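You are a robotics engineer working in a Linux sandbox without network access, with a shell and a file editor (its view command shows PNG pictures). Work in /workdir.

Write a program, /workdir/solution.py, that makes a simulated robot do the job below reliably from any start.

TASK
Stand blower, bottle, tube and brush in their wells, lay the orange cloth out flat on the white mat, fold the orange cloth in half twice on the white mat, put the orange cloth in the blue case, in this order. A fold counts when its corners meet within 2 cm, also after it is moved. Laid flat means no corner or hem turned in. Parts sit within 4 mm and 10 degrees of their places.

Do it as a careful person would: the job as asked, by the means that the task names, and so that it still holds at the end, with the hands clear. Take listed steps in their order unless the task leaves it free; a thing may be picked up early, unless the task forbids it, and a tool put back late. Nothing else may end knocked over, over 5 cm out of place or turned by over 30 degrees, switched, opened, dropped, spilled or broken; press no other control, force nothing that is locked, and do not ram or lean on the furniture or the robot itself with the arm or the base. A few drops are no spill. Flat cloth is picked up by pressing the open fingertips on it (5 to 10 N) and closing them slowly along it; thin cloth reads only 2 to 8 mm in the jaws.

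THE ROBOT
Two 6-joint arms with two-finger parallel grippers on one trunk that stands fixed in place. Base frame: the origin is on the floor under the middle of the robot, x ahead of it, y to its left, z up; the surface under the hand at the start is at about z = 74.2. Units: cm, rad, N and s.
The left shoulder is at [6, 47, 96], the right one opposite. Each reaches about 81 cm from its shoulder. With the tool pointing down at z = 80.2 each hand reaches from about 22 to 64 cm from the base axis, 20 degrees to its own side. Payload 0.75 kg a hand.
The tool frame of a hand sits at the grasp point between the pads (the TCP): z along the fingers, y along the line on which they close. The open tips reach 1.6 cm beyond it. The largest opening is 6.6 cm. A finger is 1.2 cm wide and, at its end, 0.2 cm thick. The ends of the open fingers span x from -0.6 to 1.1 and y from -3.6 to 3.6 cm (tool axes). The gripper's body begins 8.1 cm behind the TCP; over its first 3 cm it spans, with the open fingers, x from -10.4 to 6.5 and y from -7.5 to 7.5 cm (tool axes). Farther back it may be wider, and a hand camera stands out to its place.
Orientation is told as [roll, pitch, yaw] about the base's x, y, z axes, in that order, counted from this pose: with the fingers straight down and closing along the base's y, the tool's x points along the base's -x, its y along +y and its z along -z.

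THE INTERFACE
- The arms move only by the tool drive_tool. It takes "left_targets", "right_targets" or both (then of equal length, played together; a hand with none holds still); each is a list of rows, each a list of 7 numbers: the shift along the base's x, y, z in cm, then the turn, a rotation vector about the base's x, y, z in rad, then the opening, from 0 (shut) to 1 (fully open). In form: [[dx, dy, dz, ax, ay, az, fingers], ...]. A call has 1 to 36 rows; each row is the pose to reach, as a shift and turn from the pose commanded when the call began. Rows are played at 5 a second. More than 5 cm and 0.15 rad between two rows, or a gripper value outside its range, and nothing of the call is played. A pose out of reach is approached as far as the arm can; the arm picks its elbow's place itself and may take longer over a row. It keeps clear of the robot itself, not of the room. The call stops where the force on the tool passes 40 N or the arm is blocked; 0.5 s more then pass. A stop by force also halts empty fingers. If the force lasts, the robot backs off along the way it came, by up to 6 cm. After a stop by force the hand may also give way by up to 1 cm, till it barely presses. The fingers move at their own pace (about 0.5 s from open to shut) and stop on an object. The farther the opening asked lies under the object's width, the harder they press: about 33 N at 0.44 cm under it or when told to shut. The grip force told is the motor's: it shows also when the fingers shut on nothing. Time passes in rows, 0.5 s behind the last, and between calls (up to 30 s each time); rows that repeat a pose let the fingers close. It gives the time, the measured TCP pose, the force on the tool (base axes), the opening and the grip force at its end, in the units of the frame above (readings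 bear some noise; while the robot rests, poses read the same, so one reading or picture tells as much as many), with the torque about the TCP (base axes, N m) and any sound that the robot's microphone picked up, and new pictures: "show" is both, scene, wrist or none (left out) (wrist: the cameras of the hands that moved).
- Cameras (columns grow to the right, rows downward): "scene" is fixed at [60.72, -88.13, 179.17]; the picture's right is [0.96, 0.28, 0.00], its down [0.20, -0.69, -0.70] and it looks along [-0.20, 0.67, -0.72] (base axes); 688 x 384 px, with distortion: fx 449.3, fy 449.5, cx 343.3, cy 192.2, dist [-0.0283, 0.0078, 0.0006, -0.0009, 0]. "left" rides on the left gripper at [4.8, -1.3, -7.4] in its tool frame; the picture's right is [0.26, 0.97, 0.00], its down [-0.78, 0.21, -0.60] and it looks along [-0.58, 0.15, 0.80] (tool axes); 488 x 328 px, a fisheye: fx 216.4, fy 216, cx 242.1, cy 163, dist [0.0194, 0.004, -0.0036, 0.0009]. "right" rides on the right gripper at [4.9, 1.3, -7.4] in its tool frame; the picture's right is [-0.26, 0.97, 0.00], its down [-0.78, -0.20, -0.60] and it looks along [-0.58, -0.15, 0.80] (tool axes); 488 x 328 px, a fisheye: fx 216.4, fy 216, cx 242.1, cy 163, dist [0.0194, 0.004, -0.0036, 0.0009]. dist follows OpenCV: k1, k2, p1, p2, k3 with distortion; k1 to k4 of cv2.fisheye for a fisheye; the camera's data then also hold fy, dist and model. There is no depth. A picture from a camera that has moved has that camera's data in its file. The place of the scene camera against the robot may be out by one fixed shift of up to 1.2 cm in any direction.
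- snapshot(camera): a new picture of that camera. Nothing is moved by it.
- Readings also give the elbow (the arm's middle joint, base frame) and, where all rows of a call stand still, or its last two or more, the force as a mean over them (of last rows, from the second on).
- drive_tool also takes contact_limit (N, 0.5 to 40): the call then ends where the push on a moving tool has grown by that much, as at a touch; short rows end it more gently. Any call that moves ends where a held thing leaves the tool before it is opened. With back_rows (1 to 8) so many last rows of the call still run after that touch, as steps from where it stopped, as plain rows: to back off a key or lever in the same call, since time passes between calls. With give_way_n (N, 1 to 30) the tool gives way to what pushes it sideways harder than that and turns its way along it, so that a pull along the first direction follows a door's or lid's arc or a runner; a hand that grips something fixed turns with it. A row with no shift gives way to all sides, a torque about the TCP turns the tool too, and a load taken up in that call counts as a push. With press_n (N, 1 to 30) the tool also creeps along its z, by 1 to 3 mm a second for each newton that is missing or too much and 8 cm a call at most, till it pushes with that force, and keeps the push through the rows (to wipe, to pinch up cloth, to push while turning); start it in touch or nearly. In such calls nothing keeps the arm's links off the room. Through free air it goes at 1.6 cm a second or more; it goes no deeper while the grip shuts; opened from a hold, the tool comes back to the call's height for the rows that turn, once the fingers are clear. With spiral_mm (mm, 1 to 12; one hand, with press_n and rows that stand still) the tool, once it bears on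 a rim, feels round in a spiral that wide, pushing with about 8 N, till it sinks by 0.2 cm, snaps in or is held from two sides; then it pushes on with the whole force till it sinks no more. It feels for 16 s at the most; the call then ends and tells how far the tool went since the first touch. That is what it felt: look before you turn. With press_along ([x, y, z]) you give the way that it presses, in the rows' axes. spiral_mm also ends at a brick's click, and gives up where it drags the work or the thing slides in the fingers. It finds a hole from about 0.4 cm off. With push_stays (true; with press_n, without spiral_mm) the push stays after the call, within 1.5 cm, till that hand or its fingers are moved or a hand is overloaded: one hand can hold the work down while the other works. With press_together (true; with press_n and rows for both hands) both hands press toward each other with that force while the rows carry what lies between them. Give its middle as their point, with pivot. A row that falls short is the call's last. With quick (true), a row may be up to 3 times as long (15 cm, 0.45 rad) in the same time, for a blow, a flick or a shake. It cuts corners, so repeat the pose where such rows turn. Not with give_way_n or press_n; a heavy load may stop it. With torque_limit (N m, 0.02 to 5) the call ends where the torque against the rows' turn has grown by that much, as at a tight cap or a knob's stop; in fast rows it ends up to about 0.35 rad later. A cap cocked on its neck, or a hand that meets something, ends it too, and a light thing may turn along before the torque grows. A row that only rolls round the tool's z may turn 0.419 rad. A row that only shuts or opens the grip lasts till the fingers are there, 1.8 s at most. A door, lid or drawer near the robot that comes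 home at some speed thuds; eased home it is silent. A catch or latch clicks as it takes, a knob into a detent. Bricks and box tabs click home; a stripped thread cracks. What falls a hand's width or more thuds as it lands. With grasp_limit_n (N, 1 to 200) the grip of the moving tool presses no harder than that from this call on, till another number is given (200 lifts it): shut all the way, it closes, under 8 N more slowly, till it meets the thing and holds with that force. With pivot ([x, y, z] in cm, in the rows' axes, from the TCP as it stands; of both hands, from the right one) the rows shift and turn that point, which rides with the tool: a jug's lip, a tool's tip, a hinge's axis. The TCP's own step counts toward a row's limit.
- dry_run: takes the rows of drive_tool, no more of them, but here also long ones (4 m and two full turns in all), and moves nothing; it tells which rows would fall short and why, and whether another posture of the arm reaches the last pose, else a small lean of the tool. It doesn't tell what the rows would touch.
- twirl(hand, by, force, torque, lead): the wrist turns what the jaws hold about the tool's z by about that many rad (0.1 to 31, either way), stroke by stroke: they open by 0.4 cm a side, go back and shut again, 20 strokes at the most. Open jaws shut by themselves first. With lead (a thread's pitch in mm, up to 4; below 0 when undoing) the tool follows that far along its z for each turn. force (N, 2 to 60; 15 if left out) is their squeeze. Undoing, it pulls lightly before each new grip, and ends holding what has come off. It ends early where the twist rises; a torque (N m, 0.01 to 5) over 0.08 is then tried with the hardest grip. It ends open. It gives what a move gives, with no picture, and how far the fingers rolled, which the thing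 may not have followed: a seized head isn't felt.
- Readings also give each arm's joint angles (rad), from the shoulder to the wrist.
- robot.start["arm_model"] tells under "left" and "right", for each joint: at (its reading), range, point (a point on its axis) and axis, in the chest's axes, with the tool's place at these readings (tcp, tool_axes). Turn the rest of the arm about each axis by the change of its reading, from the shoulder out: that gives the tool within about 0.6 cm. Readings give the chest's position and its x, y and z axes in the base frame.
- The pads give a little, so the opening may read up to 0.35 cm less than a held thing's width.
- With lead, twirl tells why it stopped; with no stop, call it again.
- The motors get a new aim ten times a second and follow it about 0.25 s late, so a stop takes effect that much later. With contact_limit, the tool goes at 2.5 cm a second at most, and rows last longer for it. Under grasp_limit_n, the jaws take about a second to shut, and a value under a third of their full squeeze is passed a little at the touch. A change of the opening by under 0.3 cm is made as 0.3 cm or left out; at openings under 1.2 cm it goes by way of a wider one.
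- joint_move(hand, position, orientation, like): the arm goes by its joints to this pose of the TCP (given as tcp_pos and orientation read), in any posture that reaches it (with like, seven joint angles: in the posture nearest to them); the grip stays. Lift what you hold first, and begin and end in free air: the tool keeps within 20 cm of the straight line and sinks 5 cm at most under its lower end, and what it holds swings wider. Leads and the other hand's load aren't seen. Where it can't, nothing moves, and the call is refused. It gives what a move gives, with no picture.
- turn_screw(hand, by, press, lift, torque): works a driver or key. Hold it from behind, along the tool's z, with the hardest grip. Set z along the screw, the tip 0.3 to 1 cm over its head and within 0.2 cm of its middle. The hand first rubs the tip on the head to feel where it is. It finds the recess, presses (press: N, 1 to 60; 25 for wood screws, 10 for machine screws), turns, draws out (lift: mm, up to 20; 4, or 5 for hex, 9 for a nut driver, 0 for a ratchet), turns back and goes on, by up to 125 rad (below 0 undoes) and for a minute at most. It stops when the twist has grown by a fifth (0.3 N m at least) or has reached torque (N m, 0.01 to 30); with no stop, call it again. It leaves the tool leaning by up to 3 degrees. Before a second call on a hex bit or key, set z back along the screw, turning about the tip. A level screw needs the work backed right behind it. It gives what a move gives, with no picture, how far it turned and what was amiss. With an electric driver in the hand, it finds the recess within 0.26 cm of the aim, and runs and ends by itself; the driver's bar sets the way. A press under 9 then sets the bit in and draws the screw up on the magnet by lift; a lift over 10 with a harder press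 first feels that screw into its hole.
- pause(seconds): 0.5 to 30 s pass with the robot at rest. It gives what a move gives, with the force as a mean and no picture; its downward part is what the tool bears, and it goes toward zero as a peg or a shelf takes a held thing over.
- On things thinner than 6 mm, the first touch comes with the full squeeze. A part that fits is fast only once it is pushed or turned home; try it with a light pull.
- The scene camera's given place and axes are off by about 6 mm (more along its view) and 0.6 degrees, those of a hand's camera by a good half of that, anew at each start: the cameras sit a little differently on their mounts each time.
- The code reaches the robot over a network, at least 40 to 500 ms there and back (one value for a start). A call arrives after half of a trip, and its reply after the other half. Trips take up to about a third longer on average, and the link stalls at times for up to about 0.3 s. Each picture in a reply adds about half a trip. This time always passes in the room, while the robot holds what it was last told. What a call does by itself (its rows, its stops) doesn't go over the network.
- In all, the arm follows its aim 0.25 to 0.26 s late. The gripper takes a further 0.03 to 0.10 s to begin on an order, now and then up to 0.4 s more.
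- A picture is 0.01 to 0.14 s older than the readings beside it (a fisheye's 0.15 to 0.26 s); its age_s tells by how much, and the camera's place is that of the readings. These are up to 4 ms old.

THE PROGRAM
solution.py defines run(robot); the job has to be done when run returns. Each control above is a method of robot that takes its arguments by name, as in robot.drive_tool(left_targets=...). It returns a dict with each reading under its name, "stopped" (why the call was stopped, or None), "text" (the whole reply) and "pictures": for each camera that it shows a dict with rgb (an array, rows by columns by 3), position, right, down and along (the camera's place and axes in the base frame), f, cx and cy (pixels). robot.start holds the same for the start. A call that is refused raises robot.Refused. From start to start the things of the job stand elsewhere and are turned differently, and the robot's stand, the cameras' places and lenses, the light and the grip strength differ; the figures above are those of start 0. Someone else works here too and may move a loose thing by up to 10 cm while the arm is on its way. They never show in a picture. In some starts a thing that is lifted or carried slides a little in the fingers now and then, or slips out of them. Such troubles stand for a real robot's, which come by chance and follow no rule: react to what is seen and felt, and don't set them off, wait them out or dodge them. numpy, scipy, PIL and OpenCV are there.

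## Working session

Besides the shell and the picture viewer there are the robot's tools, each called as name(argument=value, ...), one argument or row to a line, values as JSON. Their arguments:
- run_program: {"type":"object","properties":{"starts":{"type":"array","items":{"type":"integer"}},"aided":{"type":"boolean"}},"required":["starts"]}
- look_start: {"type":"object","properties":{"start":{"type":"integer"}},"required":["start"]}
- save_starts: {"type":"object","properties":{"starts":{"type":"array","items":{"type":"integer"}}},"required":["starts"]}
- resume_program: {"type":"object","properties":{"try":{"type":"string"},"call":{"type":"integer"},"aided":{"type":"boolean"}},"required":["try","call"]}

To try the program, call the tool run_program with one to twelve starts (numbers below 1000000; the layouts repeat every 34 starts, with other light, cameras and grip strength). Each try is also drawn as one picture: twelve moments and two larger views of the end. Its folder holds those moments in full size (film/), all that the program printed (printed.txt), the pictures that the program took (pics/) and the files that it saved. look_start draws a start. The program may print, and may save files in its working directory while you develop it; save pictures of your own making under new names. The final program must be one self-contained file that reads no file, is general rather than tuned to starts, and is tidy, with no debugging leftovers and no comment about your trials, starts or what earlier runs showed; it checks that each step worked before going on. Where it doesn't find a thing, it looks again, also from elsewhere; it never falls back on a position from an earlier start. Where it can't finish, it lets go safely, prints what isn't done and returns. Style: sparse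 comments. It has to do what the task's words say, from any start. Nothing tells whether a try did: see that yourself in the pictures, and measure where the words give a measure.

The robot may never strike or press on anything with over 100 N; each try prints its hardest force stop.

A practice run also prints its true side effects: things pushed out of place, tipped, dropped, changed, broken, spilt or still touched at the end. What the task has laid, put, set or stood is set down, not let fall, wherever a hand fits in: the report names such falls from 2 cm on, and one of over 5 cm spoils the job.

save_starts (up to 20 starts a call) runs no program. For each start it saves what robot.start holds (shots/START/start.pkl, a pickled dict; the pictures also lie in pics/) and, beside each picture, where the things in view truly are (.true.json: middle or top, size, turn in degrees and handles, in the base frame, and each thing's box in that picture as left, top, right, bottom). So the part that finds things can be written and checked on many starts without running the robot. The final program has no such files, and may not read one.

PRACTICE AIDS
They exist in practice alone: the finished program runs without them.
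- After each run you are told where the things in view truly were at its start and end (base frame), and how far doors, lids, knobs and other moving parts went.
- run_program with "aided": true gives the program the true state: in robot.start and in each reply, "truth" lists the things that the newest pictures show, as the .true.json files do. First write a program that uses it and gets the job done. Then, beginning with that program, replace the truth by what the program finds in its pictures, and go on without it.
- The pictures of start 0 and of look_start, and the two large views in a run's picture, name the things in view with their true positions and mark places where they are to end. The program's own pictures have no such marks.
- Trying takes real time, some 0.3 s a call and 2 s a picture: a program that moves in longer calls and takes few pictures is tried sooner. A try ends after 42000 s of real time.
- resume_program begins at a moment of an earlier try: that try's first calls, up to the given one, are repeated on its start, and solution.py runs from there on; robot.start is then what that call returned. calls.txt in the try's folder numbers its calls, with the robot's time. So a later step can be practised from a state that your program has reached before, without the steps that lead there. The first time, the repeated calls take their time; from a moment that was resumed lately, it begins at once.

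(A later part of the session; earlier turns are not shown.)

```bash
cd /workdir && sed -n 384,446p src/a_core.py; sed -n 529,569p src/a_core.py; python3 - <<'E'
from lib import *
np.set_printoptions(precision=2,suppress=True,linewidth=220)
for d in ('runs/284_start208','runs/284_start210'):
  c=restore(Job,None,d+'/packed')
  for arm in c.arms[1:]:
    arm.errors*=0
    for reach,turn,z,tilt,roll in [(32, 0.0, 101, 0.05, 0.0), (40, 0.45, 101, -0.25, -1.1), (50, 0.35, 99, 0.0, -1.0), (50, 0.0, 100, -0.3, 0.0),(47,0,99,-.25,0),(46,0,98,-.25,0),(47, -0.2, 96, 0.0, 0.9), (40, -0.15, 94, 0.4, 0.6), (46, 0.0, 108, 0.35, -0.4),(42,0,92,.7,0),(44,0,92,.75,0),(46,0,92,.8,0),(36, 0.2, 104, 0.0, -0.4), (52, 0.1, 97, -0.2, -0.5),(48, 0.1, 97, -0.2, -0.5)]:
        yaw = bearing(c.mat.centre - arm.shoulder) + arm.side * turn
        pose = at_height(arm.shoulder + reach * heading(yaw), z), attitude(yaw, tilt, arm.side * roll)
        print((reach,turn,z,tilt,roll),arm.reaches(pose),arm.inverse(*pose),'%.1f'%arm.reach(pose),pose[0])
E
```

```text
        for i in range(6):
            if i in (2, 3):
                t = t + R @ unit(self.points[i] - self.points[i - 1]) * e[9 + i]
            points[i], axes[i] = R @ self.points[i] + t, R @ self.axes[i]
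            R = R @ rot(self.axes[i] * (q[i] + e[i] - self.q0[i]))
            t = points[i] - R @ self.points[i]
        return R @ (self.p0 + self.R0 @ e[19:22]) + t, R @ self.R0, points, axes

    def nominal(self, q):
        return self.forward(q, np.zeros_like(self.errors))[:2]

    def inverse(self, p, R, q=None, slack=False):
        """Joint readings for a pose, well inside the joints' ranges, or None; with slack, near enough will do."""
        if q is None:
            yaw = bearing(p - 20 * R[:, 2] - self.shoulder)
            roll = rotvec(attitude(yaw).T @ R)[2]
            q = np.array([-self.side * yaw, 0.3, 1.3, 0, 1.2, roll * np.sign(self.axes[5] @ self.R0[:, 2])])
        low, high = self.limits[:, 0] + 0.08, self.limits[:, 1] - 0.08
        low[2] = 0.3 if slack else 0.45
        for _ in range(25):
            now, turn, points, axes = self.forward(q)
            miss = np.r_[p - now, 20 * rotvec(R @ turn.T)]
            if np.abs(miss).max() < 0.005:
                return q
            J = np.vstack([np.cross(axes, now - points).T, 20 * axes.T])
            step = np.linalg.solve(J.T @ J + 0.05 * np.eye(6), J.T @ miss)
            q = np.clip(q + step * min(1, 0.5 / np.abs(step).max()), low, high)
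        return q if slack and np.abs(miss).max() < 1.5 else None

    def leaning(self, tip, closing, leans):
        """The first of these leans (level vectors, rad) that leaves the arm an easy reach, else the best."""
        tilts = norm(leans)[:, None]
        along = unit(leans) * np.sin(tilts) - UP * np.cos(tilts)
        wrist = tip - HAND_LENGTH * along - self.shoulder - self.errors[6:9]
        reach = norm(wrist) + 0.25 * np.maximum(0.0, -wrist[:, 2])
        best = np.argmin(np.maximum(reach, EASY_REACH))
        z = along[best]
        y = unit(np.cross(z, heading(closing + np.pi / 2)))
        R = np.array([np.cross(y, z), y, z]).T
        return (tip - R @ TIP, R), reach[best]

    def hand(self, tip, closing, lean=np.zeros(3)):
        """A pose with the fingertips at tip and tool y along the bearing closing, leaning out as far as the reach needs."""
        outward = heading(bearing(tip - self.shoulder))
        return self.leaning(tip, closing, lean + np.outer(np.linspace(0, 1.3, 200), outward))[0]

    def radial_hand(self, tip):
        return self.hand(tip, bearing(tip - self.shoulder) + np.pi / 2)

    def level_hand(self, tip, closing, lean=np.zeros(3)):
        """As hand, but with both fingertips at one height; None where no such pose reaches."""
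        across = heading(closing + np.pi / 2)
        outward = across * np.sign(across @ (tip - self.shoulder))
        pose, reach = self.leaning(tip, closing, np.outer(np.arange(lean @ outward, 0.76, 0.02), outward))
        return pose if reach < EASY_REACH + 0.8 else None

    def on_lower_finger(self, point, yaw, pitch, opening, roll=0.0):
        """A pose tilted towards the bearing yaw, with one finger over the other and the lower one's tip at this point."""
        R = attitude(yaw, pitch, self.side * (roll - np.pi / 2))
        return point - R @ (TIP - [0, self.side * opening / 2, 0]), R

    def on_rear_finger(self, point, closing, lean, opening, way):
        """As hand, for the tip of the finger that is the hindmost along this way."""
            miss = self.fit(reach / 10)
        blobs = ndimage.label(backdrop < 0.4 * np.percentile(backdrop, 90))[0]
        rim = np.r_[blobs[-1], blobs[:, 0], blobs[:, -1]]
        self.hidden = ndimage.binary_dilation(ndimage.binary_fill_holes(np.isin(blobs, rim[rim > 0])), iterations=3)
        whites = np.vstack([mat.white_in(self.corrected(view)) for view in views])
        if len(whites) > 20:
            self.white = np.median(whites, 0)
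        return miss if sum(len(s[1][0]) for s in self.sightings) > 150 else np.inf

    # -- motion

    def lead(self, q, play):
        """How far the joints must be told past q to get there against sag and friction."""
        _, _, points, _ = self.forward(q)
        arm = norm((0.45 * points[2] + 0.55 * points[5] - self.shoulder)[:2])
        return q + self.FRICTION * play - np.array([0, 0.0006 * arm, 0, 0, 0, 0])

    def sweep(self, start, end, shares):
        """Poses on the way between two, swung about the shoulder and with the wrist kept off its stop."""
        ends = []
        for p, R in (start, end):
            yaw = bearing(p - self.shoulder)
            R = rot(-UP * yaw) @ R
            lean = unit(np.cross(R[:, 2], UP)) * np.arccos(np.clip(-R[2, 2], -1, 1))
            ends.append(np.r_[yaw, norm((p - self.shoulder)[:2]), p[2], lean, rotvec(rot(-lean) @ R @ TOOL_DOWN)[2]])
        change = ends[1] - ends[0]
        if abs(wrap(change[-1])) < 0.6:
            change[-1] = wrap(change[-1])
        return [(at_height(self.shoulder + x[1] * heading(x[0]), x[2]), rot(UP * x[0]) @ rot(x[3:6]) @ attitude(x[6]))
                for x in ends[0] + np.outer(shares, change)]

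    def passes(self, start, end):
        return self.reaches(*self.sweep(start, end, np.linspace(0.1, 0.9, 9)))

    def rows(self, poses, grips, pace=1):
        """Rows of drive_tool that take the true tool through these poses, with the joints and their play at the end."""
        q, play = self.q, self.play
        p0, R0 = self.nominal(self.lead(q, play))
        rows, last = [], np.zeros(6)
        for (p, R), grip in zip(poses, grips):
            ahead = self.inverse(p, R, q, slack=True)
(32, 0.0, 101, 0.05, 0.0) True [ 0.96 -0.15  1.9   0.    1.33 -0.  ] 39.6 [ 24.4  -20.83 101.  ]
(40, 0.45, 101, -0.25, -1.1) True [ 0.51  0.32  1.33 -0.    1.74 -1.1 ] 51.0 [ 40.94 -27.55 101.  ]
(50, 0.35, 99, 0.0, -1.0) True [ 0.61  0.52  1.06 -0.    1.57 -1.  ] 54.9 [ 47.03 -18.44  99.  ]
(50, 0.0, 100, -0.3, 0.0) False None 60.3 [ 34.75  -6.1  100.  ]
(47, 0, 99, -0.25, 0) True [ 0.96  0.61  0.93  0.    1.86 -0.  ] 56.4 [33.03 -8.56 99.  ]
(46, 0, 98, -0.25, 0) True [ 0.96  0.56  1.04  0.    1.79 -0.  ] 55.0 [32.45 -9.37 98.  ]
(47, -0.2, 96, 0.0, 0.9) True [1.16 0.41 1.33 0.   1.4  0.9 ] 50.9 [24.85 -3.95 96.  ]
(40, -0.15, 94, 0.4, 0.6) True [ 1.11 -0.01  2.06  0.    0.7   0.6 ] 35.9 [ 23.85 -11.21  94.  ]
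(46, 0.0, 108, 0.35, -0.4) True [ 0.96  0.11  1.41 -0.    1.27 -0.4 ] 49.6 [ 32.45  -9.37 108.  ]
(42, 0, 92, 0.7, 0) True [ 0.96 -0.01  2.25 -0.    0.2  -0.  ] 31.0 [ 30.15 -12.65  92.  ]
(44, 0, 92, 0.75, 0) False [ 0.96  0.04  2.22 -0.    0.13 -0.  ] 31.9 [ 31.3  -11.01  92.  ]
(46, 0, 92, 0.8, 0) False [ 0.96  0.09  2.18 -0.    0.07 -0.  ] 32.9 [32.45 -9.37 92.  ]
(36, 0.2, 104, 0.0, -0.4) True [ 0.76  0.    1.63 -0.    1.5  -0.4 ] 45.4 [ 32.14 -22.26 104.  ]
(52, 0.1, 97, -0.2, -0.5) False [ 0.86  0.85  0.55 -0.    1.94 -0.5 ] 59.4 [40.   -7.67 97.  ]
(48, 0.1, 97, -0.2, -0.5) True [ 0.86  0.61  0.99 -0.    1.75 -0.5 ] 55.7 [ 37.38 -10.69  97.  ]
(32, 0.0, 101, 0.05, 0.0) True [ 0.85 -0.15  1.9   0.    1.33 -0.  ] 39.6 [ 27.05 -22.92 101.  ]
(40, 0.45, 101, -0.25, -1.1) True [ 0.4   0.32  1.33 -0.    1.74 -1.1 ] 51.0 [ 42.8  -31.35 101.  ]
(50, 0.35, 99, 0.0, -1.0) True [ 0.5   0.52  1.06 -0.    1.57 -1.  ] 54.9 [ 49.81 -22.94  99.  ]
(50, 0.0, 100, -0.3, 0.0) False None 60.3 [ 38.9   -9.37 100.  ]
(47, 0, 99, -0.25, 0) True [ 0.85  0.61  0.93  0.    1.86 -0.  ] 56.4 [ 36.93 -11.63  99.  ]
(46, 0, 98, -0.25, 0) True [ 0.85  0.56  1.04  0.    1.79 -0.  ] 55.0 [ 36.27 -12.38  98.  ]
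(47, -0.2, 96, 0.0, 0.9) True [1.05 0.41 1.33 0.   1.4  0.9 ] 50.9 [29.28 -6.19 96.  ]
(40, -0.15, 94, 0.4, 0.6) True [ 1.   -0.01  2.06  0.    0.7   0.6 ] 35.9 [ 27.53 -13.3   94.  ]
(46, 0.0, 108, 0.35, -0.4) True [ 0.85  0.11  1.41 -0.    1.27 -0.4 ] 49.6 [ 36.27 -12.38 108.  ]
(42, 0, 92, 0.7, 0) True [ 0.85 -0.01  2.25 -0.    0.2   0.  ] 31.0 [ 33.64 -15.39  92.  ]
(44, 0, 92, 0.75, 0) False [ 0.85  0.04  2.22 -0.    0.13  0.  ] 31.9 [ 34.95 -13.89  92.  ]
(46, 0, 92, 0.8, 0) False [ 0.85  0.1   2.18 -0.    0.07  0.  ] 32.9 [ 36.27 -12.38  92.  ]
(36, 0.2, 104, 0.0, -0.4) True [ 0.65  0.    1.63 -0.    1.5  -0.4 ] 45.4 [ 34.6  -25.16 104.  ]
(52, 0.1, 97, -0.2, -0.5) False [ 0.75  0.85  0.55 -0.    1.94 -0.5 ] 59.4 [ 43.96 -11.48  97.  ]
(48, 0.1, 97, -0.2, -0.5) True [ 0.75  0.61  0.99 -0.    1.75 -0.5 ] 55.7 [ 41.04 -14.21  97.  ]
```

```bash
cd /workdir; ls; wc -l src/*; cat build.sh; cat ed.py; cat full.py
```

```text
both.py
brief.sh
build.sh
cal1.pkl
cal1.py
cal13.pkl
cal2.py
cam0.py
chain.py
cloth.py
corner.py
dev.py
e1.py
e10.py
e11.py
e12.py
e13.py
e14.py
e15.py
e16.py
e17.py
e18.py
e19.py
e2.py
e20.py
e21.py
e22.py
e23.py
e24.py
e25.py
e26.py
e27.py
e28.py
e29.py
e3.py
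e30.py
e31.py
e32.py
e33.py
e34.py
e35.py
e36.py
e37.py
e38.py
e39.py
e4.py
e40.py
e41.py
e42.py
e43.py
e44.py
e45.py
e46.py
e47.py
e48.py
e49.py
e5.py
e50.py
e51.py
e52.py
e53.py
e54.py
e55.py
e56.py
e57.py
e58.py
e59.py
e6.py
e60.py
e61.py
e62.py
e63.py
e64.py
e65.py
e66.py
e67.py
e68.py
e69.py
e7.py
e70.py
e71.py
e72.py
e73.py
e74.py
e75.py
e76.py
e77.py
e78.py
e79.py
e8.py
e80.py
e81.py
e82.py
e83.py
e9.py
ed.py
f2log.py
flat.py
fold1.py
fromflat.py
full.py
half.py
hlog.py
kin0.py
last.sh
lib.py
m2.py
many.py
mont.py
multi.py
notes.py
p1.py
pics
q.py
q2.py
queue.json
rest.py
rise.py
runs
shots
show.sh
solution.py
src
src_bak1
src_bak10
src_bak11
src_bak12
src_bak13
src_bak14
src_bak15
src_bak16
src_bak17
src_bak18
src_bak19
src_bak2
src_bak20
src_bak21
src_bak22
src_bak23
src_bak3
src_bak4
src_bak5
src_bak6
src_bak7
src_bak8
src_bak9
start0
steps.py
t.py
t10.py
t11.py
t12.py
t13.py
t14.py
t15.py
t16.py
t17.py
t2.py
t20.py
t21.py
t22.py
t23.py
t24.py
t25.py
t26.py
t3.py
t30.py
t31.py
t32.py
t33.py
t34.py
t35.py
t36.py
t37.py
t38.py
t39.py
t4.py
t40.py
t41.py
t42.py
t43.py
t44.py
t45.py
t46.py
t47.py
t48.py
t49.py
t5.py
t50.py
t51.py
t52.py
t53.py
t6.py
t7.py
t8.py
t9.py
toq.py
v
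w2.py
w3.py
z2.py
z3.py
z4.py
z5.py
z6.py
z7.py
zlog.py
      0 src/__pycache__
    683 src/a_core.py
     86 src/b_survey.py
    227 src/c_things.py
    506 src/d_items.py
    142 src/e_outline.py
    545 src/f_cloth.py
    260 src/g_fold.py
     87 src/h_job.py
     15 src/z_run.py
   2551 total
#!/bin/bash
# usage: build.sh [experiment.py]
cd /workdir
if [ -n "$1" ]; then cat src/[a-y]_*.py dev.py "$1" > solution.py; else cat src/[a-z]_*.py | grep -v "#D$" > solution.py; fi
cat src/[a-y]_*.py dev.py > lib.py
python3 -c "import ast;ast.parse(open('solution.py').read())"
def path(f): return '/workdir/'+(f if f.endswith('.py') else f'src/{f}.py')
def sub(f,a,b,n=1):
    f=path(f); s=open(f).read(); assert s.count(a)==n,(f,a,s.count(a)); open(f,'w').write(s.replace(a,b))
def cut(f,a,b,new):
    f=path(f); s=open(f).read(); i=s.index(a); j=s.index(b,i) if b else len(s); open(f,'w').write(s[:i]+new+s[j:])
ROUNDS=56
def run(robot):
    def body(c):
        try:
            c.calibrate(); c.calibrated=1; c.pack_items()
            checkpoint(c,'packed'); log('CALL',c.ncalls)
            c.pack_cloth(); c.park(*c.arms); log('DONE',c.reading['t'],c.ncalls)
        except Trouble as e:
            log('FAILED',traceback.format_exc()[-500:]); print('FAILED',e); c.let_go_of_all()
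    record(Job,robot,body)wc: src/__pycache__: Is a directory
```

```bash
cd /workdir; cat src/g_fold.py
```

```text
# ---------------------------------------------------------------- folding the cloth and putting it away

class Folded:
    """Places on a folded cloth, told from its near right corner: to the left, ahead and up."""

    def __init__(self, outline):
        self.near_right, self.far_right, self.far_left, self.near_left = outline.corners()
        self.across = unit(self.near_left - self.near_right)
        self.way = np.cross(self.across, UP)
        self.yaw = bearing(self.way)

    def point(self, left, ahead, z=0.0):
        return self.near_right + left * self.across + ahead * self.way + z * UP


class Folder(Spreader):
    def __init__(self, robot):
        super().__init__(robot)
        self.creased = False
        self.refolds = 0

    def holds_middle(self, arm, across):
        """Whether as much cloth lies before this hand's pinch as behind it."""
        view, runs = self.look(arm), np.arange(7, 17, 0.1)
        lines = at_height(arm.tip, MAT_Z + 0.1) + np.multiply.outer([runs, -runs], np.cross(across, UP))
        ahead, behind = (runs * is_orange(sample(view.colours(), view.project(lines)))).max(1)
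        log("  middle", ahead, behind); dump(dict(view=view, tip=arm.tip, across=across), "middle%03d" % self.ncalls[0])  #D
        return abs(ahead - behind) < 2.3

    def first_fold(self, outline):
        """The cloth is hung from its middle line, which lines the halves up by itself, and is laid down towards the right."""
        near_right, far_right, far_left, near_left = outline.quad()
        middles = (near_left + far_left) / 2, (near_right + far_right) / 2
        across, way = unit(middles[0] - middles[1]), -self.mat.R[:, 1]
        grips = {arm: Grip(middle - 2 * arm.side * across, bearing(across) - arm.side * np.pi / 2, 4.0) for arm, middle in zip(self.arms, middles)}
        self.hover(grips)
        self.pinch(grips)
        if not all([self.holds_middle(arm, across) for arm in grips]):
            self.unpinch(grips)
            self.strokes[:4] = 0
            raise Lost("the pinch has missed the middle line")
        first, end = (self.left.tip + self.right.tip) / 2, np.array([max(STAND_X + 22, self.mat.centre[0] - 12), -2.5, MAT_Z])
        offsets = {arm: 0.98 * at_height(arm.tip - first, 0.0) for arm in grips}
        turn = wrap(bearing(way) + np.pi / 2 - bearing(across))
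        self.cloth_at = end - 6 * way

        def along(*places, **options):
            self.draw({arm: [(at_height(point, MAT_Z + z) + rot(UP * share * turn) @ offsets[arm], grip.closing + share * turn)
                             for point, z, share in places] for arm, grip in grips.items()}, step=1.5, **options)

        along(*[(first + share * (end - 28 * way - first), 17.5, share) for share in np.linspace(0, 1, 9)], rest=6)
        tell(self, "hung")  #D
        # a shallow descent drags the hems, so that no corner gets tucked under
        along(*[(end - back * way, z, 1) for back, z in ((28, 15.5), (18, 11.5), (12, 9), (4, 4), (0, 1.1))])
        tell(self, "laid")  #D
        self.release(dict.fromkeys(grips, 3.5 * way))
        self.creased, self.misses, self.held_line, self.repeats = False, 0, end, 2

    def crease(self, outline):
        """The open fingertips press the first fold flat, place by place."""
        half, arm = Folded(outline), self.right
        way = unit(half.far_right - half.near_right)
        grips = [Grip(half.point(0.9, 0) + ahead * way, bearing(way) + np.pi, 4.0) for ahead in (4, 11.3, 18.6, 25.5)]
        grips = [{arm: grip} for grip in grips if self.can_take(arm, grip)]
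        for grip in grips:
            if grip is grips[0]:
                self.hover(grip)
            self.touch_down(grip, 9)
            self.lift_off(grip)
        tell(self, "HALF"); log("  creased", len(grips))  #D
        self.creased = True

    def off_place(self, outline):
        """The shift that brings a half or a quarter to where both hands can work on it, clear of the wells."""
        if outline.is_folded(2):
            return np.clip(outline.centre, (44, -1, MAT_Z), (47.5, 3, MAT_Z)) - outline.centre
        return (min(self.mat.centre[0] + 9, 48.5), max(self.mat.centre[1] - 7, 2), MAT_Z) - outline.centre

    def turn(self, outline):
        """Turns the half till its fold lies along the right side."""
        axis = heading(outline.long_bearing())
        turn, aside = -1.025 * bearing(axis) * UP, np.sign(bearing(axis)) * np.cross(axis, UP)
        shift = (max(self.mat.centre[0] - 10, 41), max(self.mat.centre[1] - 4, 3), MAT_Z) - outline.centre
        self.shove({arm: [outline.centre + share * (shift + (0, y, 0)) + arm.side * rot(share * turn) @ ((radius + share) * axis + lead * aside)
                          for share in np.linspace(0, 1, 20)] for arm in self.arms}
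                   for y, (radius, lead) in itertools.product((0, 2, -2, 4), ((11, 5), (9.5, 3.5))))

    def slide(self, outline):
        """Draws the cloth into place by its leading part."""
        shift = self.off_place(outline)
        ahead = outline.centre + np.outer(np.linspace(8, 0, 9), unit(shift))
        self.shove({arm: np.linspace(point, point + shift, min(int(norm(shift) / 0.6) + 3, 30))}
                   for point in ahead[outline.depth(ahead) > 2] for arm in self.arms)

    def corner_near(self, arm, point, outward, within):
        """The cloth's outermost corner about this point, as a hand at work sees it."""
        view, grid = self.look(arm), Grid(point, within, 0.08)
        cloth = grid.xy[ndimage.binary_opening(is_orange(grid.draw(view, view.colours(), MAT_Z + 0.2)), iterations=2)]
        if not len(cloth):
            raise Lost("the cloth's corner is not in sight")
        reach = cloth @ outward[:2]
        return at_height(cloth[reach > reach.max() - 0.3].mean(0), MAT_Z) + 0.2 * outward

    def shut_from_above(self, arm, pose_for, opening):
        """Shuts the hand while the lower finger keeps its place; pose_for gives a pose for its height and the opening."""
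        poses = [pose_for(0.8 - 0.5 * share, share * opening) for share in np.linspace(1, 0, 7)[1:]]
        self.follow({arm: poses}, {arm: 0.0}, rest=3, grasp_limit_n=200)

    def take_end(self, half):
        """The right hand lifts the closed corner of the near end. There the left one gets a finger under both layers
        and runs it along to the loose corners."""
        def under(along, depth, z=0.3, opening=5.5, askew=0.0):
            return left.on_lower_finger(half.point(along, depth, z), half.yaw - 0.35 - 0.25 * askew, 0.8 + 0.05 * askew, opening, 0.7 * askew)

        left, right = self.arms
        grip = Grip(half.point(1.4, 0.8), half.yaw + np.pi, 3.6, 1.8 * half.way, 0.6 * half.across, -0.06)
        self.hover({right: grip}, {left: under(16, 0, 4)})
        self.pinch({right: grip}, press=5, squeeze=200, within=0.45)
        tell(self, "pinched")  #D
        high, low = (right.hand(at_height(right.tip, MAT_Z) + shift, grip.closing, grip.lean)
                     for shift in (4.4 * UP + 0.8 * half.across + 0.3 * half.way, 2.2 * UP))
        self.move({right: [high], left: [under(3.5, -2, 5, askew=1)]}, {left: 5.5 / FULL_OPEN}, step=1.5)
        near(self, "before", left)  #D
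        self.go(left, under(2.5, -0.5, 1.0, askew=1), under(2.0, 2.8, askew=1), step=0.8)
        near(self, "in", left)  #D
        self.go(left, under(6.0, 2.3, askew=0.7), step=0.8)
        self.move({right: [low], left: [under(norm(half.near_left - half.near_right) - 5.5, 1.9)]}, step=0.6, rest=2)
        tell(self, "mid")  #D
        along = (self.corner_near(left, half.near_left, unit(half.across - half.way), 4) - half.near_right) @ half.across - 1.7
        self.go(left, under(along, 1.9), step=0.6)
        self.shut_from_above(left, lambda z, opening: under(along, 1.9, z, opening), 5.5)
        tell(self, "shut"); near(self, "shut", left); log("  along", along)  #D

    def drag_for(self, half, grip):
        """How far to draw the half back and aside, so that the right hand gets to the far end and keeps clear of the wells."""
        def merit(drag):
            poses = [self.right.hand(half.far_right + drag + (x, 2.5, 1.5), grip.closing, grip.lean) for x in (-5, 0)]
            gap = min(hand_gap(pose, grip.width, self.obstacles()) for pose in poses)
            return min(gap, 3) - 8 * max(np.arccos(-poses[1][1][2, 2]) - 0.75, 0) - 0.1 * norm(drag - (-7.7, 1.7, 0))

        return max((np.array([-back, aside, 0]) for back in np.arange(3, half.near_right[0] - 22.5) for aside in range(7)), key=merit)

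    def second_fold(self, outline):
        """The near end is drawn back till both hands reach the far one, and is laid on that."""
        def carry(places, **options):
            self.draw({arm: [(middle + arm.side * span / 2 * line, grip.closing) for middle, line in places] for arm, grip in grips.items()},
                      leans={arm: grip.lean for arm, grip in grips.items()}, **options)

        half, (way, across, _) = Folded(outline), self.mat.R.T
        self.take_end(half)
        span, first = (self.left.tip - self.right.tip) @ half.across, at_height((self.left.tip + self.right.tip) / 2, MAT_Z)
        lean = 0.5 + 0.037 * max(11.4 - span, 0)
        grips = {arm: Grip(arm.tip, self.mat.yaw + (1 - arm.side) * np.pi / 2, 3.5, lean=-lean * arm.side * across) for arm in self.arms}
        drag = self.drag_for(half, grips[self.right])
        leans = np.outer((0.3, np.clip(1.2 - 0.08 * span, 0.3, 0.55)), -across - 0.45 * way), [0.6 * across] * 2
        self.move({arm: [arm.hand(first + shift + arm.side * span / 2 * across + 3 * UP, grips[arm].closing, lean) for shift, lean in zip((0, drag), both)]
                   for arm, both in zip(self.arms, leans)}, step=1.5)
        log("  span", span)  #D
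        tell(self, "back"); held_log(self); near(self, "back", self.left); near(self, "back", self.right)  #D
        carry([(first + drag + run * way + z * UP, across) for run, z in ((5, 7.5), (9, 8.5), (13, 8))], step=1.2)
        tell(self, "top_")  #D
        far_left, far_right = (self.corner_near(arm, corner + drag - 1.2 * way, unit(way + arm.side * across), 5)
                               for arm, corner in zip(self.arms, (half.far_left, half.far_right)))
        log("  seen", self.mat.local(far_left), self.mat.local(far_right))  #D
        across = unit(far_left - far_right)
        way = np.cross(across, UP)
        last, line = far_left - (1.8 + span / 2) * across - 3.15 * way, across - 0.4 / span * way
        self.cloth_at = last - 3.5 * way
        carry([(last - 0.4 * way + 3.3 * UP, line), (last + 1.7 * UP, line)], step=1.0)
        tell(self, "down_")  #D
        self.shed(grips, {arm: last + arm.side * span / 2 * line + 1.7 * UP for arm in grips}, way, 3)
        tell(self, "FOLDED")  #D
        self.creased, self.misses = False, 0

    def gapes(self, outline):
        """Whether the uppermost of the quarter's four loose corners stands too far above the others."""
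        arm, corner = self.right, outline.corners()[2]
        pose = self.viewpoint(arm, corner, 7, 0.57 - bearing(corner - arm.shoulder), 3.7, 0.4)
        self.take_turn(arm)
        rise = self.rises_from({arm: pose}, [corner])[0]
        self.go(arm, arm.raised(arm.pose, 8), step=3)
        return rise > 0.8 + 0.25 * self.creased + 0.1 * self.refolds

    def iron_stack(self, outline):
        quarter, self.creased = Folded(outline), True
        self.iron(self.left, quarter.far_left - 1.2 * quarter.way, quarter.across, 4.2, 8)

    def unfold(self, outline):
        self.refolds += 1
        self.spread_once(outline)

    def shed(self, grips, points, way, sweep):
        """The front finger opens and lets the held hem fall forward, then the rear one slides out over it."""
        def paths(stages):
            return {arm: [arm.on_rear_finger(points[arm] + run * way + 0.65 * min(run, 1) * UP, grip.closing, grip.lean, share * grip.width, way)
                          for run, share in stages] for arm, grip in grips.items()}

        shares = np.linspace(0.2, 1, 5)
        self.follow(paths([(0, share) for share in shares]), {arm: grip.width / FULL_OPEN for arm, grip in grips.items()}, grasp_limit_n=200)
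        self.follow(paths([(share * sweep, 1) for share in shares]))
        self.lift_off(grips)

    def in_case(self, outline):
        return np.abs(self.case.local(outline.points)[:, :2]).max() < Case.HALF

    def take_spine(self, quarter):
        """The left hand holds the cloth down while the right one works a finger in under the second fold."""
        def under(along, depth, z, opening=4.0):
            return right.on_lower_finger(quarter.point(along, depth, z), max(quarter.yaw, 0) + 0.2, 0.85, opening)

        left, right = self.arms
        pin = {left: Grip(quarter.point(8, 10), quarter.yaw + np.pi / 4, 0.0, lean=-0.5 * quarter.across)}
        track = np.array([(1, -0.4), (11, 1.2), (7.3, 2.2)])
        self.hover(pin, {right: under(*track[0], 4)})
        self.touch_down(pin, 5)
        self.go(right, under(*track[0], 2.5), grip=4.0 / FULL_OPEN)
        self.go(right, under(*track[0], 0.5), step=1)
        self.land([right], 2)
        near(self, "down", right)  #D
        for start, end in zip(track, track[1:]):
            z = right.tip[2] + 2.0 * right.slope - MAT_Z
            places = np.linspace(start, end, int(norm(end - start) / 0.6) + 2)[1:]
            self.follow({right: [under(*place, z) for place in places]}, press_n=2, press_along=[0, 0, -1])
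            tell(self, "slid"); near(self, "slid", right)  #D
        self.shut_from_above(right, lambda z, opening: under(*track[-1], z, opening), 4.0)
        tell(self, "spine"); near(self, "shut", right)  #D
        whole = right.opening > 0.33
        if not whole:
            self.go(right, under(*track[-1], 0.4, 3.0), grip=3.0 / FULL_OPEN, step=0.4)
            self.go(right, under(track[-1, 0], -2, 0.6, 3.0), under(track[-1, 0], -3, 6, 3.0), step=0.8)
        self.lift_off(pin)
        self.park(left)
        if not whole:
            self.misses += 1
            raise Lost("a layer has stayed on the mat")

    def stow(self, outline):
        """The cloth is drawn round by its fold, like a trailer, and in over the case's wall."""
        def tow(places, step):
            poses = [arm.on_lower_finger(self.case.point(x, y, Case.FLOOR + z), self.case.yaw + yaw, pitch, 0.0) for x, y, z, yaw, pitch in places]
            if self.go(arm, *poses, step=step) or arm.opening < 0.04:
                raise Lost("the cloth has slipped")

        arm = self.right
        self.take_spine(Folded(outline))
        rough = Case.guess(self.scene(), self.mat)
        log("  case off", rough and rough.place - self.case.place)  #D
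        if rough and norm(rough.centre - self.case.centre) > 2:
            self.place_case(rough)
        x, y = self.case.local(arm.tip)[:2]
        tow([(x - 4, y - 1, 2, 0.5, 0.6), (0.9 * x - 5.5, y - 5, 3, 1.0, 0.3), (0.5 * x - 5, y - 11, 4, 1.5, 0.2), (-1, 15, 7.5, 1.52, 0.2)], 1.2)
        tell(self, "turned"); wide(self, "turned", arm)  #D
        self.cloth_at = self.case.point(0, 0, Case.FLOOR)
        tow([(0.8, y, z, 1.52, 0) for y, z in ((7, 7.5), (3.5, 5.5), (-1.5, 3), (-3.5, 1))], 1.1)
        tell(self, "in")  #D
        last = self.case.point(0.8, -3.5, Case.FLOOR + 1)
        self.shed({arm: Grip(last, arm.closing, 3.0)}, {arm: last}, -self.case.R[:, 1], 2)
        tell(self, "STOWED")  #D
```

```bash
cd /workdir; cat src/h_job.py src/z_run.py src/b_survey.py src/e_outline.py
```

```text
# ---------------------------------------------------------------- the job

ROUNDS = 100


class Job(Folder):
    def __init__(self, robot):
        super().__init__(robot)
        self.cloth_state = "not laid flat, folded or in the case"

    def pack_items(self):
        self.locate_case()
        for item in self.items:
            self.pack(item)
            log("PACKED", item.name, self.reading["t"])  #D
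        self.heap = self.heap[:0]

    def next_step(self, outline, folds):
        """What to do with the cloth as it is seen now, and with how many sound folds that leaves it."""
        if folds == 2 and outline.is_folded(2):
            if norm(self.off_place(outline)) > 1.2:
                return self.slide, 2
            if self.gapes(outline):
                return (self.unfold, 0) if self.creased else (self.iron_stack, 2)
            return self.stow, 2
        if folds == 1 and outline.is_folded(1):
            if not self.creased:
                return self.crease, 1
            if abs(outline.long_bearing()) > 0.13:
                return self.turn, 1
            if norm(self.off_place(outline)) > 1.5:
                return self.slide, 1
            return self.second_fold, 2
        dent = outline.dents()[0].max()
        if outline.area > 755 and outline.sides().min() > 25.5 and dent < 3:
            on_mat = np.abs(self.mat.local(outline.points)).max() < MAT_HALF
            if self.strokes[4] < 3 and not (on_mat and abs(outline.yaw()) < 0.12 and norm(outline.centre - self.flat_place()) < 3):
                return self.square_up, 0
            if self.short_hem(outline) is not None:
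                return self.smooth, 0
            if on_mat and outline.area > 795 and self.strokes[5] < 3 - (dent > 1.2) and self.has_curls(outline):
                return self.uncurl, 0
            if on_mat and outline.is_folded(0):
                return self.first_fold, 1
            if dent > 1.5:
                return self.turn_over, 0
        return self.spread_once, 0

    def pack_cloth(self):
        """Where a step has gone wrong it is tried again, or the cloth is spread anew."""
        folds, stuck = 0, False
        folds = V.get("folds", 0)  #D
        for _ in range(ROUNDS):
            if folds == 2:
                self.park(self.left)
                self.locate_case()
            outline = self.see_cloth(37 - 5 * folds)
            log("   shape", folds, outline.sides(), *outline.dents(), "CALL", self.ncalls); rel(self, "   true")  #D
            if folds == 2 and self.case.gap(outline.centre) < 6:
                if self.in_case(outline) and outline.is_folded(2, 1.04):
                    self.cloth_state = None
                    return
                folds = 0
            try:
                step, after = (self.spread_once, 0) if stuck else self.next_step(outline, folds)
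                log("STEP", step.__name__)  #D
                folds, stuck = min(folds, after), False
                self.cloth_state = ("not laid flat, folded or in the case", "not folded twice or in the case", "not in the case")[folds]
                step(outline)
                folds = after
            except (Lost, OutOfReach) as trouble:
                log("LOST", repr(trouble), traceback.format_exc()[-300:] if isinstance(trouble, OutOfReach) else "")  #D
                stuck = isinstance(trouble, OutOfReach)
                self.drop_safely()
        raise Trouble("the cloth does not come right")

    def let_go_of_all(self):
        if self.held:
            self.rid_hand()
        self.drop_safely()
        self.park(*self.arms)

    def undone(self):
        missing = [f"the {item.name} is not in its well" for item in self.items if item not in self.packed]
        return missing + [f"the cloth is {self.cloth_state}"] * bool(self.cloth_state)


def run(robot):
    job = Job(robot)
    try:
        job.calibrate()
        job.pack_items()
        job.pack_cloth()
        job.park(*job.arms)
    except Trouble as trouble:
        print(f"Stopped: {trouble}. Not done: {'; '.join(job.undone()) or 'nothing'}.")
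        try:
            job.let_go_of_all()
        except Trouble as further:
            print(f"The hands could not be cleared: {further}.")


# ---------------------------------------------------------------- getting to know the workplace

class Cell(Rig):
    """The robot in its workplace, with everything measured against the mat."""

    def __init__(self, robot):
        super().__init__(robot)
        self.mat = None

    def home(self, arm):
        p = arm.shoulder + np.array([25.0, -9.0 * arm.side, 6.0])
        return p, attitude(bearing(p - arm.shoulder))

    def park(self, *arms):
        self.move({arm: [arm.raised(arm.pose, 92 - arm.pose[0][2]), self.home(arm)] for arm in arms}, step=3.5)

    def radial(self, arm, p, tilt=0.0, roll=0.0):
        return np.asarray(p, float), attitude(bearing(p - arm.shoulder), tilt, roll)

    def find_mat(self):
        start = self.robot.start
        views = [self.scene(start)] + [arm.view(start) for arm in self.arms]
        for lean in (0.0, 0.3, None):
            self.mat = Mat.find(views)
            if self.mat:
                return
            if lean is None:
                raise Trouble("the white mat is not to be seen")
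            for arm in self.arms:
                self.go(arm, (self.home(arm)[0] + 6 * UP, attitude(-arm.side * (0.9 - 2 * lean), lean)))
                views.append(self.look(arm))
            views.append(self.scene())

    def calibration_views(self, arm, plan):
        views = []
        for reach, turn, z, tilt, roll in plan:
            yaw = bearing(self.mat.centre - arm.shoulder) + arm.side * turn
            pose = at_height(arm.shoulder + reach * heading(yaw), z), attitude(yaw, tilt, arm.side * roll)
            try:
                self.go(arm, pose, step=3.5, rest=2)
            except OutOfReach:
                continue
            views.append(self.look(arm))
        return views

    def calibrate(self):
        self.find_mat()
        plans = ([(32, 0.0, 101, 0.05, 0.0), (40, 0.45, 101, -0.25, -1.1), (50, 0.35, 99, 0.0, -1.0), (50, 0.0, 100, -0.3, 0.0),
                  (47, -0.2, 96, 0.0, 0.9), (40, -0.15, 94, 0.4, 0.6), (46, 0.0, 108, 0.35, -0.4)],
                 [(36, 0.2, 104, 0.0, -0.4), (52, 0.1, 97, -0.2, -0.5), (44, -0.1, 99, 0.1, 0.5), (36, -0.1, 96, 0.2, 0.2)])
        self.park(*self.arms)
        for arm in self.arms:
            views = []
            for plan in plans:
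                views += self.calibration_views(arm, plan)
                if views and arm.calibrate(views, self.mat) < 0.45:
                    break
            else:
                raise Trouble(f"the {arm.name} camera does not make out the mat")
            if arm is self.left:
                self.mat = Mat(self.mat.centre[:2] - arm.errors[6:8], self.mat.yaw)
                arm.errors[6:8] = 0
                arm.calibrate(views, self.mat)
            self.park(arm)
        self.calibrate_scene()

    def calibrate_scene(self):
        given = self.scene()
        prior = np.r_[[1.5] * 3, [0.015] * 3]
        x = np.zeros(6)

        def moved(x):
            return given.placed(given.p + x[:3], rot(x[3:]) @ given.R)

        for reach in (14, 6, 3):
            points, pixels, normal = self.mat.edges_in(moved(x), reach)
            x = optimize.least_squares(
                lambda x: np.r_[((moved(x).project(points) - pixels) * normal).sum(1), 0.5 * x / prior],
                x, x_scale=prior, loss="soft_l1", f_scale=reach / 8).x
        view = moved(x)
        self.scene_pose = view.p, view.R
        whites = self.mat.white_in(view)
        if len(whites) > 20:
            self.scene_white = np.median(whites, 0)


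# ---------------------------------------------------------------- seeing cloth

SIDE = 29.8
# after no, one and two folds: least and most area, shortest and longest sides, deepest dent
SHAPES = ((805, 920, (27.5, 31.5), 1.2),
          (390, 470, ([13.2, 13.2, 28, 28], [15.9, 15.9, 31, 31]), 1.3),
          (180, 245, (12.8, 16.1), 1.5))


def is_orange(rgb):
    red, green, blue = np.moveaxis(rgb, -1, 0)
    clipped = red > 238
    return np.maximum(red - green, clipped * (red - blue)) > 0.085 * (rgb.sum(-1) + 20)


class Vertex:
    """A place where the outline turns sharply; it may be a corner of the cloth or only the end of a fold."""

    def __init__(self, outline, index):
        self.index = index
        self.point = outline.at(index)
        self.ways, self.runs, lines, bends = [], [], [], []
        for sense in (1, -1):
            points = outline.at(index + sense * np.arange(3, 14))
            way = np.linalg.svd(points - points.mean(0))[2][0]
            way *= np.sign(way @ (points[-1] - points[0]))
            self.ways.append(way)
            lines.append(points.mean(0))
            bends.append(np.abs(cross(way, points - points.mean(0))).max())
            self.runs.append(outline.straight_run(index, sense))
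        self.angle = np.arccos(np.clip(self.ways[0] @ self.ways[1], -1, 1))
        self.outward = -unit(self.ways[0] + self.ways[1])
        tip = lines[0] + self.ways[0] * cross(lines[1] - lines[0], self.ways[1]) / (cross(*self.ways) + 1e-6)
        self.blunt, self.bend = norm(tip - self.point), max(bends)
        self.score = np.exp(-((self.angle - np.pi / 2) / 0.3) ** 2 - (self.blunt / 0.8) ** 2 - (self.bend / 0.25) ** 2)


class Outline:
    """The outline of the cloth on the table, counterclockwise, as some pictures agree on it."""

    STEP = 0.25

    def __init__(self, views, centre):
        self.views = views
        self.grid = Grid(centre, 42, 0.14)
        cloth, bare = np.any([self.cover(view) for view in views], 0)
        mask = cv2.morphologyEx((cloth & ~bare).astype(np.uint8), cv2.MORPH_CLOSE, np.ones((3, 3)))
        contours = cv2.findContours(mask, cv2.RETR_EXTERNAL, cv2.CHAIN_APPROX_NONE)[0]
        self.area = max(map(cv2.contourArea, contours), default=0) * self.grid.step**2
        if self.area < 50:
            raise Lost("the cloth is not in sight")
        contour = max(contours, key=cv2.contourArea)
        self.mask = cv2.drawContours(np.zeros_like(mask), [contour], -1, 1, -1) > 0
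        self.centre = at_height(self.grid.xy[self.mask].mean(0), MAT_Z)
        self.unseen = at_height(self.grid.xy[ndimage.binary_dilation(self.mask, iterations=2) & ~cloth & ~bare], MAT_Z)
        self.whole = len(self.unseen) < 25
        points = ndimage.gaussian_filter1d(self.grid.origin + self.grid.step * contour[:, 0, ::-1], 1.2, axis=0, mode="wrap")
        if cross(points, np.roll(points, -1, 0)).sum() < 0:
            points = points[::-1]
        length = np.r_[0, np.cumsum(norm(np.diff(points, axis=0)))]
        self.points = at_height(np.c_[[np.interp(np.arange(0, length[-1], self.STEP), length, c) for c in points.T]].T, MAT_Z)
        ahead, behind = (unit(np.roll(self.points, shift, 0) - self.points) for shift in (-7, 7))
        sharpness = np.where(cross(ahead, behind) > 0, (ahead * behind).sum(1), -1)
        peaks = (sharpness > -0.8) & (sharpness == ndimage.maximum_filter1d(sharpness, 13, mode="wrap"))
        self.vertices = [Vertex(self, index) for index in np.flatnonzero(peaks)]

    def cover(self, view):
        """Where the picture shows cloth, and where it shows that there is none."""
        rgb = self.grid.draw(view, view.colours(), MAT_Z + 0.1)
        orange = is_orange(rgb)
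        return orange, ~orange & ((rgb.max(-1) > 85) | (greenness(rgb) > 0.06))

    def moved_in(self, view):
        return np.sum(ndimage.binary_erosion(self.mask, iterations=9) & self.cover(view)[1]) * self.grid.step**2 > 14

    def at(self, index):
        return self.points[index % len(self.points)]

    def straight_run(self, index, sense):
        """For how many steps from this point on the outline stays about straight."""
        points = self.at(index + sense * np.arange(int(SIDE / self.STEP) + 4))
        for count in range(8, len(points), 2):
            chord = points[count] - points[0]
            if np.abs(cross(unit(chord), points[:count] - points[0])).max() > 0.3 + 0.03 * norm(chord):
                break
        return count - 2

    def depth(self, points):
        """How far points lie inside the outline."""
        contour = self.points[:, :2].astype(np.float32)
        return np.array([cv2.pointPolygonTest(contour, (float(x), float(y)), True) for x, y, _ in np.atleast_2d(points)])

    def quad(self, yaw=0.0):
        """Where straight lines fitted to the four sides meet, counterclockwise from the near right."""
        corners = at_height(cv2.boxPoints(cv2.minAreaRect(self.points[:, :2].astype(np.float32))), MAT_Z)
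        middle = corners.mean(0)
        corners = np.array(sorted(corners, key=lambda corner: wrap(bearing(corner - middle) - yaw)))
        for _ in range(2):
            lines = []
            for a, b in zip(corners, np.roll(corners, -1, 0)):
                share, inside = (self.points - a) @ (b - a) / norm(b - a) ** 2, cross(unit(b - a), self.points - a)
                near = self.points[(np.abs(share - 0.5) < 0.42) & (inside < 4)]
                if len(near) < 8:
                    return corners
                fit = cv2.fitLine(near[:, :2].astype(np.float32), cv2.DIST_L1, 0, 0.01, 0.01).ravel()
                lines.append((at_height(fit[2:], MAT_Z), at_height(fit[:2], 0.0)))
            corners = np.array([p + u * cross(q - p, v) / (cross(u, v) + 1e-6) for (p, u), (q, v) in zip(lines[-1:] + lines, lines)])
        return corners

    def corners(self):
        """As quad, but told by the outline close to each corner."""
        quad, corners = self.quad(), []
        for corner, *neighbours in zip(quad, np.roll(quad, 1, 0), np.roll(quad, -1, 0)):
            near = self.points[norm(self.points - corner) < 3.5] - corner
            corners.append(corner + sum(np.percentile(near @ way, 80) * way for way in unit(corner - np.array(neighbours))))
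        return np.array(corners)

    def sides(self):
        """The lengths of the right, far, left and near side."""
        return norm(np.roll(self.quad(), -1, 0) - self.quad())

    def yaw(self):
        near_right, far_right, far_left, near_left = self.quad()
        return bearing(far_right + far_left - near_right - near_left)

    def long_bearing(self):
        """The bearing of the long sides, between ahead to the right and back to the left."""
        return (self.yaw() + np.pi / 2 * (np.argmax(self.sides()) % 2) + np.pi / 4) % np.pi - np.pi / 4

    def dents(self):
        """How far the outline falls short of its four corners, and of its sides at the most."""
        corners = self.quad()
        along = np.vstack([np.linspace(a, b, 21)[2:-2] for a, b in zip(corners, np.roll(corners, -1, 0))])
        return -self.depth(corners), -self.depth(along).min()

    def is_folded(self, times, scale=1.0):
        """Whether this is the outline of the whole cloth, a half or a quarter of it, with nothing turned in or standing out."""
        least, most, (short, long), dent = SHAPES[times]
        sides, (corners, along) = np.sort(self.sides()) / scale, self.dents()
        return least < self.area / scale**2 < most and corners.max() < dent and along < dent + 0.3 and np.all(sides > short) and np.all(sides < long)
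```

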